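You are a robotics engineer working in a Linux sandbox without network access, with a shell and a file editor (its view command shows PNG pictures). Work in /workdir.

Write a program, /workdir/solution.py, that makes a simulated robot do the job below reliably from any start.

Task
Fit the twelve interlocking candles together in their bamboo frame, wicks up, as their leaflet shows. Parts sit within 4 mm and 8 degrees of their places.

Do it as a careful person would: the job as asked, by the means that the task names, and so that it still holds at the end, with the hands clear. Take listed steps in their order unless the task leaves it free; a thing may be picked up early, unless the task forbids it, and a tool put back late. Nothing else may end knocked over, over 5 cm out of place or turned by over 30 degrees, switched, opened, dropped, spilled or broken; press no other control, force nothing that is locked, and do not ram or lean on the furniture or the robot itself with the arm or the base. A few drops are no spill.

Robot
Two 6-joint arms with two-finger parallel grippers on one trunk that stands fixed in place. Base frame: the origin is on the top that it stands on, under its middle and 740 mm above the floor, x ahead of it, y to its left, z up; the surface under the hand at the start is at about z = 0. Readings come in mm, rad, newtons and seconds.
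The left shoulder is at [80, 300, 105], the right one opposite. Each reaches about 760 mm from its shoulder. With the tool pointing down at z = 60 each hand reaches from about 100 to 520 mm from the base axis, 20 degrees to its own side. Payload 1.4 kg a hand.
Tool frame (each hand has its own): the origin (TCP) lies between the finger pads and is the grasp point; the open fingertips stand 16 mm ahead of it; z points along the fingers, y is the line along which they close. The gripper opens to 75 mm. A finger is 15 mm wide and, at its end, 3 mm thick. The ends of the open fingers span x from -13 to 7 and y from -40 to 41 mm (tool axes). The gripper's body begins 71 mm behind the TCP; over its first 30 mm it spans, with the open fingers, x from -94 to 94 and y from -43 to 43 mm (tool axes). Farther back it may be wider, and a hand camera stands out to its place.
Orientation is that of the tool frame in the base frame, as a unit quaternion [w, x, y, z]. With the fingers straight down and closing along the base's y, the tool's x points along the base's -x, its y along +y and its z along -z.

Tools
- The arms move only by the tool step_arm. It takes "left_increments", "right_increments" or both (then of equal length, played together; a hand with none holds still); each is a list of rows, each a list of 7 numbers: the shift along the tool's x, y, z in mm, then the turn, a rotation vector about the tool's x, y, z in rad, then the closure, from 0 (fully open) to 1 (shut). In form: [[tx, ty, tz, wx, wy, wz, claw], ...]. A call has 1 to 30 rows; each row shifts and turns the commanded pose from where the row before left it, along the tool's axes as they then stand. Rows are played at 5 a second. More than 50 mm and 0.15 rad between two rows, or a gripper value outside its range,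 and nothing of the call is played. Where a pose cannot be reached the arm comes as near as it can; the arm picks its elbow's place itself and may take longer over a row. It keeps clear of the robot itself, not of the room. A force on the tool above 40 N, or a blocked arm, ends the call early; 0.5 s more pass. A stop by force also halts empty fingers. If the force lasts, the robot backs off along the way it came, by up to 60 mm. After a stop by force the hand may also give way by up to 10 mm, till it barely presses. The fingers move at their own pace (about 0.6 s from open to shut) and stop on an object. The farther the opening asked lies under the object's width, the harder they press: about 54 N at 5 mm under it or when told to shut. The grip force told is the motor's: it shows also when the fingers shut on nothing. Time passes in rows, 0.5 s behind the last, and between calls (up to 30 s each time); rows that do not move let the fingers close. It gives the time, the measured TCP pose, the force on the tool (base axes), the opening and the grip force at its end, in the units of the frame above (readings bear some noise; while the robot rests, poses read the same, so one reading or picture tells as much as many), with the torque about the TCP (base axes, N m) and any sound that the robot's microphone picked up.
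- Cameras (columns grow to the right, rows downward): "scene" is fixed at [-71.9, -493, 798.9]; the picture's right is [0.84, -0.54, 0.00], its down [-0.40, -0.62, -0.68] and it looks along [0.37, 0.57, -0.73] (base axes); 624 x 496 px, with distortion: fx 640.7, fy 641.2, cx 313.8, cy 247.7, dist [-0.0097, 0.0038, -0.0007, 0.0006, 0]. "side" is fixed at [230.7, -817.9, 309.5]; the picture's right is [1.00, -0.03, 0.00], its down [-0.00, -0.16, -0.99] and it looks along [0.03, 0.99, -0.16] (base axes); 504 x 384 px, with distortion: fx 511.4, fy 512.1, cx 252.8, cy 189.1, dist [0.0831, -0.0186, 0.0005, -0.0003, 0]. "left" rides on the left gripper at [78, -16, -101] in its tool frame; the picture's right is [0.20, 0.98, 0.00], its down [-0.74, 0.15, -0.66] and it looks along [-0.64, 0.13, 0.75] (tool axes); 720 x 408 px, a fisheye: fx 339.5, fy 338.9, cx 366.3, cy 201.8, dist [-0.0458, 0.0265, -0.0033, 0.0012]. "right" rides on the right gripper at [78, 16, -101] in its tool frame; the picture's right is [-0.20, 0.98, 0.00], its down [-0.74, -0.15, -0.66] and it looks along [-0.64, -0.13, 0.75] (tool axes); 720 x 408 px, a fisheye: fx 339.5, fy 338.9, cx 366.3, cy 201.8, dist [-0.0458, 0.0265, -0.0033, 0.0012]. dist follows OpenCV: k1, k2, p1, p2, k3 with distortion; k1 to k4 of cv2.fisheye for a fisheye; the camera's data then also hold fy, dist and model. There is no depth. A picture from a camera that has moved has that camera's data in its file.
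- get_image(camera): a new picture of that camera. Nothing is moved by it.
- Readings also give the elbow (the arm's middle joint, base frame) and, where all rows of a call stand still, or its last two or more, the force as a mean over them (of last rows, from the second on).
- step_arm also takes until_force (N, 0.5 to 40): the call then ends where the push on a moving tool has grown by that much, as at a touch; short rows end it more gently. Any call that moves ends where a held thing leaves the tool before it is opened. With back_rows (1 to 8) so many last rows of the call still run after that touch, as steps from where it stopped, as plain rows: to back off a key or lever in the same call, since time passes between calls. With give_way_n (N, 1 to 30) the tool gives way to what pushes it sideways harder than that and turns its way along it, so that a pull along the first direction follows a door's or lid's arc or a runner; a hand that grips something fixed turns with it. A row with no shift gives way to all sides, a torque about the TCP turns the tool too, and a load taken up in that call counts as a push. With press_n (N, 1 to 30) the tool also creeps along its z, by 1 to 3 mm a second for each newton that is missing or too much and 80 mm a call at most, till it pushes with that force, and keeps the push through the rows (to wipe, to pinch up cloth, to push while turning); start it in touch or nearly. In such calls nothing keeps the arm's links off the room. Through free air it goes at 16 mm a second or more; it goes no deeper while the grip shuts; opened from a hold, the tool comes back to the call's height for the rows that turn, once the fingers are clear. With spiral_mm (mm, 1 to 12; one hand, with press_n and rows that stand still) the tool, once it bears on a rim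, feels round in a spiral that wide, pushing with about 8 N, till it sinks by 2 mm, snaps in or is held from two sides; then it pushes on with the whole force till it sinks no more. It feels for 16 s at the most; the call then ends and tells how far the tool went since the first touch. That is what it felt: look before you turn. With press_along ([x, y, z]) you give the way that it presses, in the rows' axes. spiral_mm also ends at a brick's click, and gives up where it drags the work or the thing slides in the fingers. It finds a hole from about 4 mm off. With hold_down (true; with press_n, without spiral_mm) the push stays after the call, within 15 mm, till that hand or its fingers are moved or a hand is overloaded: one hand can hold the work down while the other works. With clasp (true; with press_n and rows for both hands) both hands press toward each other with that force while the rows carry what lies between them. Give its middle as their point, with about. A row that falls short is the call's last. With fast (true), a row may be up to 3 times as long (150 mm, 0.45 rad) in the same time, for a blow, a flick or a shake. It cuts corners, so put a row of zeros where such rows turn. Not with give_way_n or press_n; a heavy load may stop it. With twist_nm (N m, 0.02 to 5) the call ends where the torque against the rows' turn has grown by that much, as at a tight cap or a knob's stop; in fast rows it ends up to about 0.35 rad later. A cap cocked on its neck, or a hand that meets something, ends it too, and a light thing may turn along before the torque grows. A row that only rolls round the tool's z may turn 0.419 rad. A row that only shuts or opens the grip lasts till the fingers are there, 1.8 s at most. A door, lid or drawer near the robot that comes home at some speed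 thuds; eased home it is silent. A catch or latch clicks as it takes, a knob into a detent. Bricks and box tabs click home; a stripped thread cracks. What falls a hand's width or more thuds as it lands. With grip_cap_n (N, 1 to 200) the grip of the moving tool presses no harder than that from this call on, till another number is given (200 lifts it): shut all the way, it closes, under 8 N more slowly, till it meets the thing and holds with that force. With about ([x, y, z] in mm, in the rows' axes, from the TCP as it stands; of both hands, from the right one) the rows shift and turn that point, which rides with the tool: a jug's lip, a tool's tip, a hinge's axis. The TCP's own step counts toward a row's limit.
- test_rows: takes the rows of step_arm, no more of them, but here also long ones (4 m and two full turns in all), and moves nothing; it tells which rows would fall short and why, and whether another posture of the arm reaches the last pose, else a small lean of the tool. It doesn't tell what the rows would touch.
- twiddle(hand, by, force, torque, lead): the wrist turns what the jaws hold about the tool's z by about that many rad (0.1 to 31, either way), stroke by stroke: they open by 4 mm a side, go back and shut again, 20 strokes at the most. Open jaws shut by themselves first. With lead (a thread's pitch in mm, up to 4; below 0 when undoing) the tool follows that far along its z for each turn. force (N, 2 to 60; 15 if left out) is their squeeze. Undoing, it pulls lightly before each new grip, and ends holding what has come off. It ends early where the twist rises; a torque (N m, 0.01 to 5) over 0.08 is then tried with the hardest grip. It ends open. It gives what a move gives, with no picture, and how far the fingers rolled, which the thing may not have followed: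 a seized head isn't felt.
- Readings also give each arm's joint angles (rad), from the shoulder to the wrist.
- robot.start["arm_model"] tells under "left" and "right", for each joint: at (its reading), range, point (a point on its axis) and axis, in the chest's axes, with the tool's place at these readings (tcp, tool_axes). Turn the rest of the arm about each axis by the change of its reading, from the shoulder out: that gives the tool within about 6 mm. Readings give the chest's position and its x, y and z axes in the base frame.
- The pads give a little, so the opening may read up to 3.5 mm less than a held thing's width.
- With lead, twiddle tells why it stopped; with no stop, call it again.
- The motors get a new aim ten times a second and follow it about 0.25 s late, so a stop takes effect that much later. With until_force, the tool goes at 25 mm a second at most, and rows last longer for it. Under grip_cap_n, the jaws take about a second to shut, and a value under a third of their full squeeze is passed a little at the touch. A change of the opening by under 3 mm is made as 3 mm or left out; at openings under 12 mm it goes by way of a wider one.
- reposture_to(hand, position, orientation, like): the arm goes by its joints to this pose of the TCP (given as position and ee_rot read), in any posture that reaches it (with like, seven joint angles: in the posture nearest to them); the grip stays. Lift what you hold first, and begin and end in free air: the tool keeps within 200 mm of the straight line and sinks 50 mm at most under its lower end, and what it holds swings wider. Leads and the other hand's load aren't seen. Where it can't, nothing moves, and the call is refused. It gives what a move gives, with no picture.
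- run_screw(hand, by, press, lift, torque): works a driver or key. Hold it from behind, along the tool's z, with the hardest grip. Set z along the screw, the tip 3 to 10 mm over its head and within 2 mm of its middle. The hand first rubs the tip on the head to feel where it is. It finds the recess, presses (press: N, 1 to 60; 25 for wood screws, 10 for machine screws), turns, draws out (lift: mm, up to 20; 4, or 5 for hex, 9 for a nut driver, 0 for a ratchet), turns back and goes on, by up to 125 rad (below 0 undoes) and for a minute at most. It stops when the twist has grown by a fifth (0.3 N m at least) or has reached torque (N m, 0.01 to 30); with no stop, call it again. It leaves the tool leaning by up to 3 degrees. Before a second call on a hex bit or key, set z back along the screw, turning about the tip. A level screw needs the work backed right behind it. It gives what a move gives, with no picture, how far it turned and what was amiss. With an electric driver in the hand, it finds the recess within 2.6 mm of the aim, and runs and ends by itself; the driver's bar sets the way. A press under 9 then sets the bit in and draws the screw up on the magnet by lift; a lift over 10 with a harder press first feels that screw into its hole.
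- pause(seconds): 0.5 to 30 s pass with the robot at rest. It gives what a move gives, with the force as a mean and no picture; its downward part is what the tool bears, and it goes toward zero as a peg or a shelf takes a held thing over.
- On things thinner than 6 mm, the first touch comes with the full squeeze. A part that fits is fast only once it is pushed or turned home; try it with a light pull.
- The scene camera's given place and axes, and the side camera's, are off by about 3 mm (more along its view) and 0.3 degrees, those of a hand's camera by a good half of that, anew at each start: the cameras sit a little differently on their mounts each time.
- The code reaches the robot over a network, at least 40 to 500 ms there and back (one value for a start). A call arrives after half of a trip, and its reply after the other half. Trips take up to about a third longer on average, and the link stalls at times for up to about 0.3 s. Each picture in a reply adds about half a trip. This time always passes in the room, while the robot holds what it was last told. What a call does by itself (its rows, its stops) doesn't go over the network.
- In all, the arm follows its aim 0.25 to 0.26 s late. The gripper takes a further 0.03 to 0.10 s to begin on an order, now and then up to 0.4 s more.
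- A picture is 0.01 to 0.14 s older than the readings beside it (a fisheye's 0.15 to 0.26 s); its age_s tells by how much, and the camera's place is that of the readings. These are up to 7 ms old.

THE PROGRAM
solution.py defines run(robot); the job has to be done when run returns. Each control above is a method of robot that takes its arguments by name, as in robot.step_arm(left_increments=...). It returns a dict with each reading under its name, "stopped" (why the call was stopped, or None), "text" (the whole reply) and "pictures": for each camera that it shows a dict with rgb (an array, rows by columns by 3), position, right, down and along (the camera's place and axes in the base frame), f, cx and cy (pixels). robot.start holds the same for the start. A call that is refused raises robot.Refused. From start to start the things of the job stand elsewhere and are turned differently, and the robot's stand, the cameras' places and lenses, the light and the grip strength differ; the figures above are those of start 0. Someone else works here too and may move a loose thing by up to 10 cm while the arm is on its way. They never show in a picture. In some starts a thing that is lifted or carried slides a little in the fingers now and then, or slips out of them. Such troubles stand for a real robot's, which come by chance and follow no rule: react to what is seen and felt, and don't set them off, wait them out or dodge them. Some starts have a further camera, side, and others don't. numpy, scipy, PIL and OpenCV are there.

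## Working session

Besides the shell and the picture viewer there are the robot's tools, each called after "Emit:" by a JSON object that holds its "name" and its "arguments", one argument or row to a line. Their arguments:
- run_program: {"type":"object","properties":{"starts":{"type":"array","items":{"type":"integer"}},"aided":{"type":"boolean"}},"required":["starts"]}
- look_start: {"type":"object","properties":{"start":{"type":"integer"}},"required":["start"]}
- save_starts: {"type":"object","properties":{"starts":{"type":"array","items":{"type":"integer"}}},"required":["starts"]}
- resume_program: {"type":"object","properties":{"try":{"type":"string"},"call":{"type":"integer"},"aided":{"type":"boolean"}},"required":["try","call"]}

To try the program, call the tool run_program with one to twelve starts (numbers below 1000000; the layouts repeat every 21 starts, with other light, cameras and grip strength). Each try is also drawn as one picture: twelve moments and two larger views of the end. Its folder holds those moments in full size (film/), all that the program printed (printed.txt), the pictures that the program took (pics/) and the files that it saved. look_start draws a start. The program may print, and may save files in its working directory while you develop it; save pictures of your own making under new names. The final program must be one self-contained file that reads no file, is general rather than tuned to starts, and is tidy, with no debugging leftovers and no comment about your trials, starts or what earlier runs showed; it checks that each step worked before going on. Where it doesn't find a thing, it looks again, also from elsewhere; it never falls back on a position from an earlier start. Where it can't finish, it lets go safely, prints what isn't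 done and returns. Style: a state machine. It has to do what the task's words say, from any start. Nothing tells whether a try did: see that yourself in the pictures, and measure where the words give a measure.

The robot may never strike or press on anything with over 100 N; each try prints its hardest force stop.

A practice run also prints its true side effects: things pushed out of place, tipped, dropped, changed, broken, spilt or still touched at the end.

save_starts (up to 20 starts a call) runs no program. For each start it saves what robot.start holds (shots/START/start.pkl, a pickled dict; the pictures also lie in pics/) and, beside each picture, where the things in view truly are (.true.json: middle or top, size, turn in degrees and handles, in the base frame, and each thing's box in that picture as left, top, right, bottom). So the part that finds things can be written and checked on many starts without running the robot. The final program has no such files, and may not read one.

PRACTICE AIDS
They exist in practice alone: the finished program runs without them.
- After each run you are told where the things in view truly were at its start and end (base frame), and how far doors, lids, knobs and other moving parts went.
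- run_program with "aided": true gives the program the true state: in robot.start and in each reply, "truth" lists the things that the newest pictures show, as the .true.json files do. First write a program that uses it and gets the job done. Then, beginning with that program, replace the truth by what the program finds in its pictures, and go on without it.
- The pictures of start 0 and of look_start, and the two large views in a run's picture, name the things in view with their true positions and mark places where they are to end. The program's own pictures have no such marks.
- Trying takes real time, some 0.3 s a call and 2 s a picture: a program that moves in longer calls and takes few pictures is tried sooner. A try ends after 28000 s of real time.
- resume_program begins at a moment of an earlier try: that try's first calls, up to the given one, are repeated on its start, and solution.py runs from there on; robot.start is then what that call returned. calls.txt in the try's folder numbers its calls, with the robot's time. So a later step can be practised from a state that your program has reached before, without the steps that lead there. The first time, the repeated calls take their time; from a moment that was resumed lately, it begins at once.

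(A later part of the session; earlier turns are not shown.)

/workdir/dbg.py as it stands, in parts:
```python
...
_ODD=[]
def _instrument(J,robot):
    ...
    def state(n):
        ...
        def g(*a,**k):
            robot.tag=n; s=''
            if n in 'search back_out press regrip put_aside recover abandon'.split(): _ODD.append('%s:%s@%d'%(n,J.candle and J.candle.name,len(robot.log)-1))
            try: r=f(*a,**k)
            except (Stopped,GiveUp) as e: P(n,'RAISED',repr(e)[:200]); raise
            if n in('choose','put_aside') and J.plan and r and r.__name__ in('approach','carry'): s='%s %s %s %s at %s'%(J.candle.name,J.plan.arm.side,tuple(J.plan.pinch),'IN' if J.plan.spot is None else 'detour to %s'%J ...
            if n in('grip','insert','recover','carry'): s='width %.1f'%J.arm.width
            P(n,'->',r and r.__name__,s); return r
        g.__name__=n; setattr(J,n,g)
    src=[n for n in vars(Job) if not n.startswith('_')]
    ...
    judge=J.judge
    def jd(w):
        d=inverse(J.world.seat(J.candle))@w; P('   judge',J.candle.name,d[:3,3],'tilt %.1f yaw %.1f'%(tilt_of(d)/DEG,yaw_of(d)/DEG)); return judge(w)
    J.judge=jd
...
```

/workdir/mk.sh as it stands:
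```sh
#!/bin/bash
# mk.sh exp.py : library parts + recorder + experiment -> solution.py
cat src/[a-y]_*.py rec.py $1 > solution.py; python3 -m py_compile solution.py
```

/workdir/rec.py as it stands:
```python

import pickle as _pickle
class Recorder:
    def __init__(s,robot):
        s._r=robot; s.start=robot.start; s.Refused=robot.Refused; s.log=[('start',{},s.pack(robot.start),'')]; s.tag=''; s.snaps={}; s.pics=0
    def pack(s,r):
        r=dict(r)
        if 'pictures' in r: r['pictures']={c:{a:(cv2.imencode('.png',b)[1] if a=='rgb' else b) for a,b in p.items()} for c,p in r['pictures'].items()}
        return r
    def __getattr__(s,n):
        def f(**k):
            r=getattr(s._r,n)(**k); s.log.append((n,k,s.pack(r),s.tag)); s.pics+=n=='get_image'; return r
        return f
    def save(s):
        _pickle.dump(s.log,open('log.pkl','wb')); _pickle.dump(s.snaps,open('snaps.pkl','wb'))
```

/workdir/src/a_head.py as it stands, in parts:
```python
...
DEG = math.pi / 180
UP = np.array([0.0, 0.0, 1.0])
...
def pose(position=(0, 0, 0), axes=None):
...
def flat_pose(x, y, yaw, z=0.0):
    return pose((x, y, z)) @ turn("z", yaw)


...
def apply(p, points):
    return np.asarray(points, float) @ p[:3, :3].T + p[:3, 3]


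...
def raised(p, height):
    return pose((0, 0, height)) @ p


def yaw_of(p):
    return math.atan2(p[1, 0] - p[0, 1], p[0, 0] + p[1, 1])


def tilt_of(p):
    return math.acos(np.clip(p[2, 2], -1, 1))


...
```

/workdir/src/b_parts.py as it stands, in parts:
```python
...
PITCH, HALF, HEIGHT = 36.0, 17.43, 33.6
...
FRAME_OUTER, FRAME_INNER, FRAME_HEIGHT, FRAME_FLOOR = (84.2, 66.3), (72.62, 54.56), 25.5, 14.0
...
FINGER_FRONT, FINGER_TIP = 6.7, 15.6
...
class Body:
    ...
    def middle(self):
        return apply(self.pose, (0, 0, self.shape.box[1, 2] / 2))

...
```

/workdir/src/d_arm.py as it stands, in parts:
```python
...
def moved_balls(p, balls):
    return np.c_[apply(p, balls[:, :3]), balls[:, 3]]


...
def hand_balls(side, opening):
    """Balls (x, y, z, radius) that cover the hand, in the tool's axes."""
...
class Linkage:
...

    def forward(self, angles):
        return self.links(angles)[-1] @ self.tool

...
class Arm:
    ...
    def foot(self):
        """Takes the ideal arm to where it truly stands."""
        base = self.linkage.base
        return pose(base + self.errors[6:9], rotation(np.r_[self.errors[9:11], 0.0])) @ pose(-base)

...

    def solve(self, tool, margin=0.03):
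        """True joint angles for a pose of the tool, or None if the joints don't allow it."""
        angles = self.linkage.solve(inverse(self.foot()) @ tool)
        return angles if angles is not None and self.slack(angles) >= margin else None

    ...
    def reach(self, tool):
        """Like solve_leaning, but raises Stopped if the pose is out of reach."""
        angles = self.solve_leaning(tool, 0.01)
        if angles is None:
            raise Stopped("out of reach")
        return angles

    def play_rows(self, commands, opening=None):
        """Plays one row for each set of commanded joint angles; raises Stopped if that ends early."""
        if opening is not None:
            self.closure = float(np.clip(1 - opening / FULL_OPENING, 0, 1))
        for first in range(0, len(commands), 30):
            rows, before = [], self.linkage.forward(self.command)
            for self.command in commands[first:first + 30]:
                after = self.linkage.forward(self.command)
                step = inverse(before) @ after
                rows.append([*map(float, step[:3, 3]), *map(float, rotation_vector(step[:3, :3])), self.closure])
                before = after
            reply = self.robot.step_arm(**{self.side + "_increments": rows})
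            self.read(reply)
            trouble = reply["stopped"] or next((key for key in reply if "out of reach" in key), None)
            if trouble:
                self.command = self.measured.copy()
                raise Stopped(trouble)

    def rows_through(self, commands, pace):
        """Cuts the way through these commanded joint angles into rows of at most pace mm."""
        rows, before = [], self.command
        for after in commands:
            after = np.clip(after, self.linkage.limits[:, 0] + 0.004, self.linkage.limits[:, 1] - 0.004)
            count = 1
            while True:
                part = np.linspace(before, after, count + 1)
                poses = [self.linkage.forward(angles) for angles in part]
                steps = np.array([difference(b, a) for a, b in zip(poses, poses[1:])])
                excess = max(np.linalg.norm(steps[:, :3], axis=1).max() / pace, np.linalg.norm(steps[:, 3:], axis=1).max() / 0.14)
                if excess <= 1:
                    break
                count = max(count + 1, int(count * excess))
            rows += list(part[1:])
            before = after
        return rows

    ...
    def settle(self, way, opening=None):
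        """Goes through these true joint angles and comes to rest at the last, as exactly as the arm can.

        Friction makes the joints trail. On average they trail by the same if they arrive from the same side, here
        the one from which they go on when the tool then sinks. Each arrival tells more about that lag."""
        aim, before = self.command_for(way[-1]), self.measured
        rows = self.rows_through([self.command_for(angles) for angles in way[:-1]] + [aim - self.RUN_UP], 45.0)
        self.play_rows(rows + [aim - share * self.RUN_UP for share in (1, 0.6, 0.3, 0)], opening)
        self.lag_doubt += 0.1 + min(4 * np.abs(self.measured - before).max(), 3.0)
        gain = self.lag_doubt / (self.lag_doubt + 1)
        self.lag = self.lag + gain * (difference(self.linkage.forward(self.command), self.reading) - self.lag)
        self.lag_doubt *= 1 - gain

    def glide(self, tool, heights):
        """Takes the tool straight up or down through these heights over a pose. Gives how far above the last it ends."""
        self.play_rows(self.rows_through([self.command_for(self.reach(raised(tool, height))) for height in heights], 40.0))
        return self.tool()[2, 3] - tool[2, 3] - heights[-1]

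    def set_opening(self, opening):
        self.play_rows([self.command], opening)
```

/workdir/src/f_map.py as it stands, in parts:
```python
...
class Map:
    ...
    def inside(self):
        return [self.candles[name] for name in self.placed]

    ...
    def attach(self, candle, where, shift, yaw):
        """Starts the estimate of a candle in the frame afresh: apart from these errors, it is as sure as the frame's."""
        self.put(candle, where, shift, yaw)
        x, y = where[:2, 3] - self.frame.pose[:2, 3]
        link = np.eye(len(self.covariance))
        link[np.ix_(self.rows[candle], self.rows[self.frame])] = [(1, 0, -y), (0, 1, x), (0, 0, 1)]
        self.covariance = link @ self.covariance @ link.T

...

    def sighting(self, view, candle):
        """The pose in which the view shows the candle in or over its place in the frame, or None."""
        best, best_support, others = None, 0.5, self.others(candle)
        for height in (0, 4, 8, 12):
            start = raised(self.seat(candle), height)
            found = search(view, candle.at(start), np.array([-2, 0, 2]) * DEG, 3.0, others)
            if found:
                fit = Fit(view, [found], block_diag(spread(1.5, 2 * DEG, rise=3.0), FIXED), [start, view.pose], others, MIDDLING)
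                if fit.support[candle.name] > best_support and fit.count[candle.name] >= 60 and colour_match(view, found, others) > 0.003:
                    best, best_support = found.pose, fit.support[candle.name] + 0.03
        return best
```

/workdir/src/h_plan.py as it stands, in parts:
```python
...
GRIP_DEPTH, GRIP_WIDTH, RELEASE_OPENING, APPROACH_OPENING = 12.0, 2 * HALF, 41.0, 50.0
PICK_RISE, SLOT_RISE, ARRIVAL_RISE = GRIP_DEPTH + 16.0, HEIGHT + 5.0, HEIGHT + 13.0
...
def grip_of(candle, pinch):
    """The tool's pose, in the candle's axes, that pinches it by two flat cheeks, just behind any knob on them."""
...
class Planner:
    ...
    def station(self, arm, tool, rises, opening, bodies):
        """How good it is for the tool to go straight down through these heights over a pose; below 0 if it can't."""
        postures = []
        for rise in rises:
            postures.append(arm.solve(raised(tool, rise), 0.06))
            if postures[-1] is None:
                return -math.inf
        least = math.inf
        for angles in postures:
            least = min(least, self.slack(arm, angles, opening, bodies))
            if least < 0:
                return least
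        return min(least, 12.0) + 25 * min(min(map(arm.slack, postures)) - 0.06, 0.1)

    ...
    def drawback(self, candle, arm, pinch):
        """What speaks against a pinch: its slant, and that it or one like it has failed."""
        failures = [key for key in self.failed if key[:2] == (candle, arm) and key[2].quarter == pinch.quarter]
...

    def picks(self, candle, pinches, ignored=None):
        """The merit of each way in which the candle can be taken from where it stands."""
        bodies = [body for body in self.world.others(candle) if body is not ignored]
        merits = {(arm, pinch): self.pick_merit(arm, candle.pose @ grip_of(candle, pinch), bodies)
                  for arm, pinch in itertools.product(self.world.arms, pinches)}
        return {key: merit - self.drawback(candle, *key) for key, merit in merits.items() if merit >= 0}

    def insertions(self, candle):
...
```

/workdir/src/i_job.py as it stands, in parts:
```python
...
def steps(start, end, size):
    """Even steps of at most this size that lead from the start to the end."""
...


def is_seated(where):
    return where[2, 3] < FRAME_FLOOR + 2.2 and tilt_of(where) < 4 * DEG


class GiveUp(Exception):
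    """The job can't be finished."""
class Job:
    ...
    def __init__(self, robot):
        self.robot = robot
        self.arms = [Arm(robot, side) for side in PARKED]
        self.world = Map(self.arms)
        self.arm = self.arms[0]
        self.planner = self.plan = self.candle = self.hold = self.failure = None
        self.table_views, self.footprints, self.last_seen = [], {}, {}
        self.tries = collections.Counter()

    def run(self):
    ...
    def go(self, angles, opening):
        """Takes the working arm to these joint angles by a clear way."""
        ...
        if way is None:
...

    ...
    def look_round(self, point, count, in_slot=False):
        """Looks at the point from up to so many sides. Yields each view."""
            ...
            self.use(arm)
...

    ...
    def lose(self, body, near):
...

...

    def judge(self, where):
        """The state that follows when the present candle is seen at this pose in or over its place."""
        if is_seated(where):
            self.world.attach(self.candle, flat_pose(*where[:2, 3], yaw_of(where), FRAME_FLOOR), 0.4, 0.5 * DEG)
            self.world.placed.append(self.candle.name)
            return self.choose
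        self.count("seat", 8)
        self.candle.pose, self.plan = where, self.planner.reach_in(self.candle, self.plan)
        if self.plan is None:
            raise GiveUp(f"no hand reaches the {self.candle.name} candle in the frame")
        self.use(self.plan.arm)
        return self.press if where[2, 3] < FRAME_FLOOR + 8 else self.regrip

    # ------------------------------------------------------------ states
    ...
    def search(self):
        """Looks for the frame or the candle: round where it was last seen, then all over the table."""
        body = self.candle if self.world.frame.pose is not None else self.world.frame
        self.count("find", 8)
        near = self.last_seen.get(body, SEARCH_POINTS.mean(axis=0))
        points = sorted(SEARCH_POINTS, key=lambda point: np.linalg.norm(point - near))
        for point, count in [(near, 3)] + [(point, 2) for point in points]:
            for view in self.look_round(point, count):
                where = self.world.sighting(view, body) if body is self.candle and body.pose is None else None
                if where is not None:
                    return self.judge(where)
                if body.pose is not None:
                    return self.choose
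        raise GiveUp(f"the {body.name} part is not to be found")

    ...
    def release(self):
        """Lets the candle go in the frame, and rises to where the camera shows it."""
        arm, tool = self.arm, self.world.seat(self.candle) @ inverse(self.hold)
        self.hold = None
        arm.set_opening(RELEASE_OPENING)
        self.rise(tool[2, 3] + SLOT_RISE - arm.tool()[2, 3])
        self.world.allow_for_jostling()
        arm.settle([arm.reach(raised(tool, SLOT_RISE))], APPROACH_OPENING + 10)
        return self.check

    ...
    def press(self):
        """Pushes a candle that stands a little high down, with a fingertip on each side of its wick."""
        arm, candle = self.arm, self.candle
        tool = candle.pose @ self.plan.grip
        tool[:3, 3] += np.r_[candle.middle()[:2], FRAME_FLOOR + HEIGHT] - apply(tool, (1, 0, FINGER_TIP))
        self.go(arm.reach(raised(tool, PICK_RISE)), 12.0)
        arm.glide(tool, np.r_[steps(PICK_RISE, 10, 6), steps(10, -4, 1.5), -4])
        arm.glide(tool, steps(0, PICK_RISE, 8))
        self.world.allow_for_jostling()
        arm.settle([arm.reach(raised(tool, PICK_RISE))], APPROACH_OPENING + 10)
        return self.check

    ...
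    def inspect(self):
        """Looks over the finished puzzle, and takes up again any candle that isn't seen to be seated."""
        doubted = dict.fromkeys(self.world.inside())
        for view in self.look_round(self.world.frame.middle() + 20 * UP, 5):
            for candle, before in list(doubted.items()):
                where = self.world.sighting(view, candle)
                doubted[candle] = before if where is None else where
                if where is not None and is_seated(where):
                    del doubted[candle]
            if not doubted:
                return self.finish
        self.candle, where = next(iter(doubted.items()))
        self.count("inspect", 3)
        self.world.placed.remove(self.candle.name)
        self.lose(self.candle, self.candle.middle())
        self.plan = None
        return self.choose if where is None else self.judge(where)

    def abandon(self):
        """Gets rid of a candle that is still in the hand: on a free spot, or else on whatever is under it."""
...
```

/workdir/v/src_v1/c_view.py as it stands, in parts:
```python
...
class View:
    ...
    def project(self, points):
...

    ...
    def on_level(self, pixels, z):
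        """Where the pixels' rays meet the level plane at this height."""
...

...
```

```bash
cd /workdir && python3 - <<'E'
import re
def sub(f,a,b,n=1):
    s=open(f).read(); assert s.count(a)>=1,(f,a); open(f,'w').write(s.replace(a,b) if n==0 else s.replace(a,b,n))
f='src/d_arm.py'
sub(f,'''            after = np.clip(after, self.linkage.limits[:, 0] + 0.004, self.linkage.limits[:, 1] - 0.004)
            count = 1
''','''            after, count = self.linkage.clipped(after), 1
''')
sub(f,'''    def forward(self, angles):
        return self.links''','''    def clipped(self, angles):
        return np.clip(angles, self.limits[:, 0] + 0.004, self.limits[:, 1] - 0.004)

    def forward(self, angles):
        return self.links''')
sub(f,"[aim - share * self.RUN_UP for share in (1, 0.6, 0.3, 0)]","[self.linkage.clipped(aim - share * self.RUN_UP) for share in (1, 0.6, 0.3, 0)]")
sub(f,'''    def solve(self, tool, margin=0.03):
''','''    def crowds_foot(self, tool, opening):
        """Whether the robot, which goes by its readings, may find the hand too near to this arm's foot."""
        read = self.linkage.forward(self.solve(tool) - self.errors[:6])
        balls = moved_balls(read, hand_balls(self.side, round(opening)))
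        low = balls[balls[:, 2] - balls[:, 3] < 65]
        return bool((np.linalg.norm(low[:, :2] - self.linkage.base[:2], axis=1) - low[:, 3] < 88).any())

    def solve(self, tool, margin=0.03):
''')
sub(f,'''            reply = self.robot.step_arm(**{self.side + "_increments": rows})
            self.read(reply)
            trouble = reply["stopped"] or next((key for key in reply if "out of reach" in key), None)
''','''            try:
                reply = self.robot.step_arm(**{self.side + "_increments": rows})
                self.read(reply)
                trouble = reply["stopped"] or next((key for key in reply if "out of reach" in key), None)
            except self.robot.Refused as refusal:
                trouble = f"refused: {refusal}"
''')
f='src/h_plan.py'
sub(f,'''            postures.append(arm.solve(raised(tool, rise), 0.06))''','''            postures.append(arm.solve(raised(tool, rise), 0.03))''')
sub(f,'''        return min(least, 12.0) + 25 * min(min(map(arm.slack, postures)) - 0.06, 0.1)''','''        joints = min(map(arm.slack, postures)) - 0.06
        return min(least, 12.0) + 25 * min(joints, 0.1) if joints >= 0 else 80 * joints''')
sub(f,'''        return {key: merit - self.drawback(candle, *key) for key, merit in merits.items() if merit >= 0}
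''','''        return {(arm, pinch): merit - self.drawback(candle, arm, pinch)
                - 50 * arm.crowds_foot(candle.pose @ grip_of(candle, pinch), APPROACH_OPENING)
                for (arm, pinch), merit in merits.items() if merit >= 0}
''')
f='src/f_map.py'
sub(f,'''    def sighting(self, view, candle):''','''    def admit(self, view, candle, where):
        """Counts the candle as placed, on the frame's floor along the line on which the view shows it."""
        top = view.on_level(view.project(apply(where, HEIGHT * UP)), FRAME_FLOOR + HEIGHT)[0]
        self.attach(candle, flat_pose(*top[:2], yaw_of(where), FRAME_FLOOR), 0.4, 0.5 * DEG)
        self.placed.append(candle.name)

    def sighting(self, view, candle):''')
f='src/i_job.py'
sub(f,'''def is_seated(where):
    return where[2, 3] < FRAME_FLOOR + 2.2 and tilt_of(where) < 4 * DEG


''','')
sub(f,'''        self.tries = collections.Counter()
''','''        self.tries, self.felt_heights = collections.Counter(), {}
''')
sub(f,'''    def judge(self, where):
        """The state that follows when the present candle is seen at this pose in or over its place."""
        if is_seated(where):
            self.world.attach(self.candle, flat_pose(*where[:2, 3], yaw_of(where), FRAME_FLOOR), 0.4, 0.5 * DEG)
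            self.world.placed.append(self.candle.name)
            return self.choose
''','''    def is_seated(self, candle, where):
        """Whether a candle that is seen at this pose stands on the frame's floor.

        A dark one merges with the gaps round it and looks higher than it is, so the fingertips have the last word."""
        rise, tilt = (9.0, 7 * DEG) if self.felt_heights.get(candle, math.inf) < 2.8 else (2.2, 4 * DEG)
        return where[2, 3] < FRAME_FLOOR + rise and tilt_of(where) < tilt

    def judge(self, view, where):
        """The state that follows when the view shows the present candle at this pose in or over its place."""
        if self.is_seated(self.candle, where):
            self.world.admit(view, self.candle, where)
            return self.choose
''')
sub(f,'''        return self.press if where[2, 3] < FRAME_FLOOR + 8 else self.regrip
''','''        if self.candle not in self.felt_heights:
            return self.press
        top = apply(where, HEIGHT * UP)
        level = FRAME_FLOOR + HEIGHT + self.felt_heights.pop(self.candle)
        self.candle.pose = pose(view.on_level(view.project(top), level)[0] - top) @ where
        return self.regrip
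''')
sub(f,"                    return self.judge(where)\n                if body.pose","                    return self.judge(view, where)\n                if body.pose")
sub(f,"                return self.judge(where)\n        return self.choose\n\n    def press","                return self.judge(view, where)\n        return self.choose\n\n    def press")
sub(f,'''        """Pushes a candle that stands a little high down, with a fingertip on each side of its wick."""
        arm, candle = self.arm, self.candle
        tool = candle.pose @ self.plan.grip
        tool[:3, 3] += np.r_[candle.middle()[:2], FRAME_FLOOR + HEIGHT] - apply(tool, (1, 0, FINGER_TIP))
        self.go(arm.reach(raised(tool, PICK_RISE)), 12.0)
        arm.glide(tool, np.r_[steps(PICK_RISE, 10, 6), steps(10, -4, 1.5), -4])
        arm.glide(tool, steps(0, PICK_RISE, 8))
''','''        """Pushes down a candle that seems to stand high, with a fingertip on each side of its wick, and feels its height."""
        arm, candle, seat = self.arm, self.candle, self.world.seat(self.candle)
        tool = seat @ self.plan.grip
        tool[:3, 3] += apply(seat, HEIGHT * UP) - apply(tool, (1, 0, FINGER_TIP))
        self.go(arm.reach(raised(tool, PICK_RISE)), 12.0)
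        for start, end in ((PICK_RISE, 8), (8, 2), (2, -4)):
            self.felt_heights[candle] = end + arm.glide(tool, np.r_[steps(start, end + 6, 5), steps(end + 6, end, 1.5), end])
            if self.felt_heights[candle] > end + 7:
                break
        arm.glide(tool, steps(end, PICK_RISE, 8))
''')
sub(f,'''        doubted = dict.fromkeys(self.world.inside())
        for view in self.look_round(self.world.frame.middle() + 20 * UP, 5):
            for candle, before in list(doubted.items()):
                where = self.world.sighting(view, candle)
                doubted[candle] = before if where is None else where
                if where is not None and is_seated(where):
                    del doubted[candle]
            if not doubted:
                return self.finish
        self.candle, where = next(iter(doubted.items()))
        self.count("inspect", 3)
        self.world.placed.remove(self.candle.name)
        self.lose(self.candle, self.candle.middle())
        self.plan = None
        return self.choose if where is None else self.judge(where)
''','''        doubted = dict.fromkeys(self.world.inside())
        for view in self.look_round(self.world.frame.middle() + 20 * UP, 3):
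            for candle in list(doubted):
                where = self.world.sighting(view, candle)
                if where is not None:
                    doubted[candle] = (view, where)
                    if self.is_seated(candle, where):
                        del doubted[candle]
            if not doubted:
                return self.finish
        self.candle, sight = next(iter(doubted.items()))
        self.count("inspect", 3)
        self.world.placed.remove(self.candle.name)
        self.lose(self.candle, self.candle.middle())
        self.plan = None
        return self.judge(*sight) if sight else self.choose
''')
sub('dbg.py','''    def jd(w):''','''    def jd(v,w):''')
sub('dbg.py',"return judge(w)","return judge(v,w)")
sub('dbg.py',"            if n in('grip','insert','recover','carry'): s='width %.1f'%J.arm.width\n","            if n in('grip','insert','recover','carry'): s='width %.1f'%J.arm.width\n            if n=='press': s='felt %.1f'%J.felt_heights[J.candle]; _ODD[-1]='p:%s=%.1f'%(J.candle.name[:3],J.felt_heights[J.candle])\n")
E
grep -n "def steps" -A3 src/i_job.py; ./mk.sh dbg.py; export OMP_NUM_THREADS=1 OPENBLAS_NUM_THREADS=1; cat t15.py | head -40; (timeout 500 python3 t15.py 4 11 2>&1 | tail -30)
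```

```text
23:def steps(start, end, size):
24-    """Even steps of at most this size that lead from the start to the end."""
25-    return np.linspace(start, end, 2 + int(abs(end - start) / size))[1:]
26-
from dev import *
import time
def simulate(M,R,label):
    P=Planner(M,R); out=[]; act=None; t0=time.time(); bad=0
    for A in M.arms: A.measured=PARKED[A.side]-A.errors[:6]
    for n in ORDER:
        s=n[:3]+':'; plain=True
        for k in range(5):
            p=P.choose(M.candles[n],act)
            if p is None: s+='NONE'; plain=False; bad+=1; break
            c=p.candle; g=p.grip; A=p.arm
            if act not in (None,A):
                if not P.route(act,PARKED[act.side],50): s+='NOPARK'; bad+=1
                act.measured=PARKED[act.side]-act.errors[:6]
            act=A; m=P.pick_merit(A,c.pose@g,M.others(c)); t1=time.time()
            q=A.solve(raised(c.pose@g,PICK_RISE)); w1=P.route(A,q,50)
            A.measured=q-A.errors[:6]; load=apply(inverse(g),c.shape.points[::8]); c.pose=None
            goal=M.seat(c) if p.spot is None else p.spot
            q=A.solve_leaning(raised(goal@g,ARRIVAL_RISE if p.spot is None else PICK_RISE)); w2=P.route(A,q,35,load); A.measured=q-A.errors[:6]
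            s+='%s%s%d/%d/%d(%d)%s%s '%('' if c.name==n else '['+c.name+']',A.side[0],*p.pinch,m,'' if w1 and w2 else 'NOWAY%d%d'%(w1 is None,w2 is None),'{%d,%d,%.0fs}'%(len(w1 or []),len(w2 or []),time.time()-t1) if time.time()-t1>2 else ''); c.pose=goal
            bad+=not(w1 and w2); plain&=bool(w1 and w2 and p.spot is None and '{' not in s)
            if p.spot is None: break
        else: s+='LOOP'; bad+=1
        c=M.candles[n]; c.pose=M.seat(c); M.placed.append(n)
        if not plain: out.append(s)
    print(label,'BAD' if bad else 'ok',round(time.time()-t0),' '.join(out),flush=True)
if __name__=='__main__':
  for i in map(int,sys.argv[1:]):
    M,V=surveyed(i); R=Room(V,M.known(),M.arms); B=true_bodies(truth(i))
    if abs(wrap(yaw_of(M.frame.pose)-yaw_of(B['frame'].pose)))>1.5: M.frame.pose=M.frame.pose@turn('z',np.pi)
    simulate(M,R,i)
4 ok 3 pin:l3/-24/-8(14) l3/0/0(14) 
11 ok 4 pur:l0/0/-8(14) l2/8/0(14)  bro:r2/0/0(14) l2/0/0(-95) 
```

```bash
cd /workdir && python3 - <<'E'
s=open('src/i_job.py').read()
s=s.replace('''        self.hold = None
        arm.set_opening(RELEASE_OPENING)
''','''        self.hold = None
        self.felt_heights.pop(self.candle, None)
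        arm.set_opening(RELEASE_OPENING)
''')
open('src/i_job.py','w').write(s)
E
./mk.sh dbg.py
```

```text
(no output)
```

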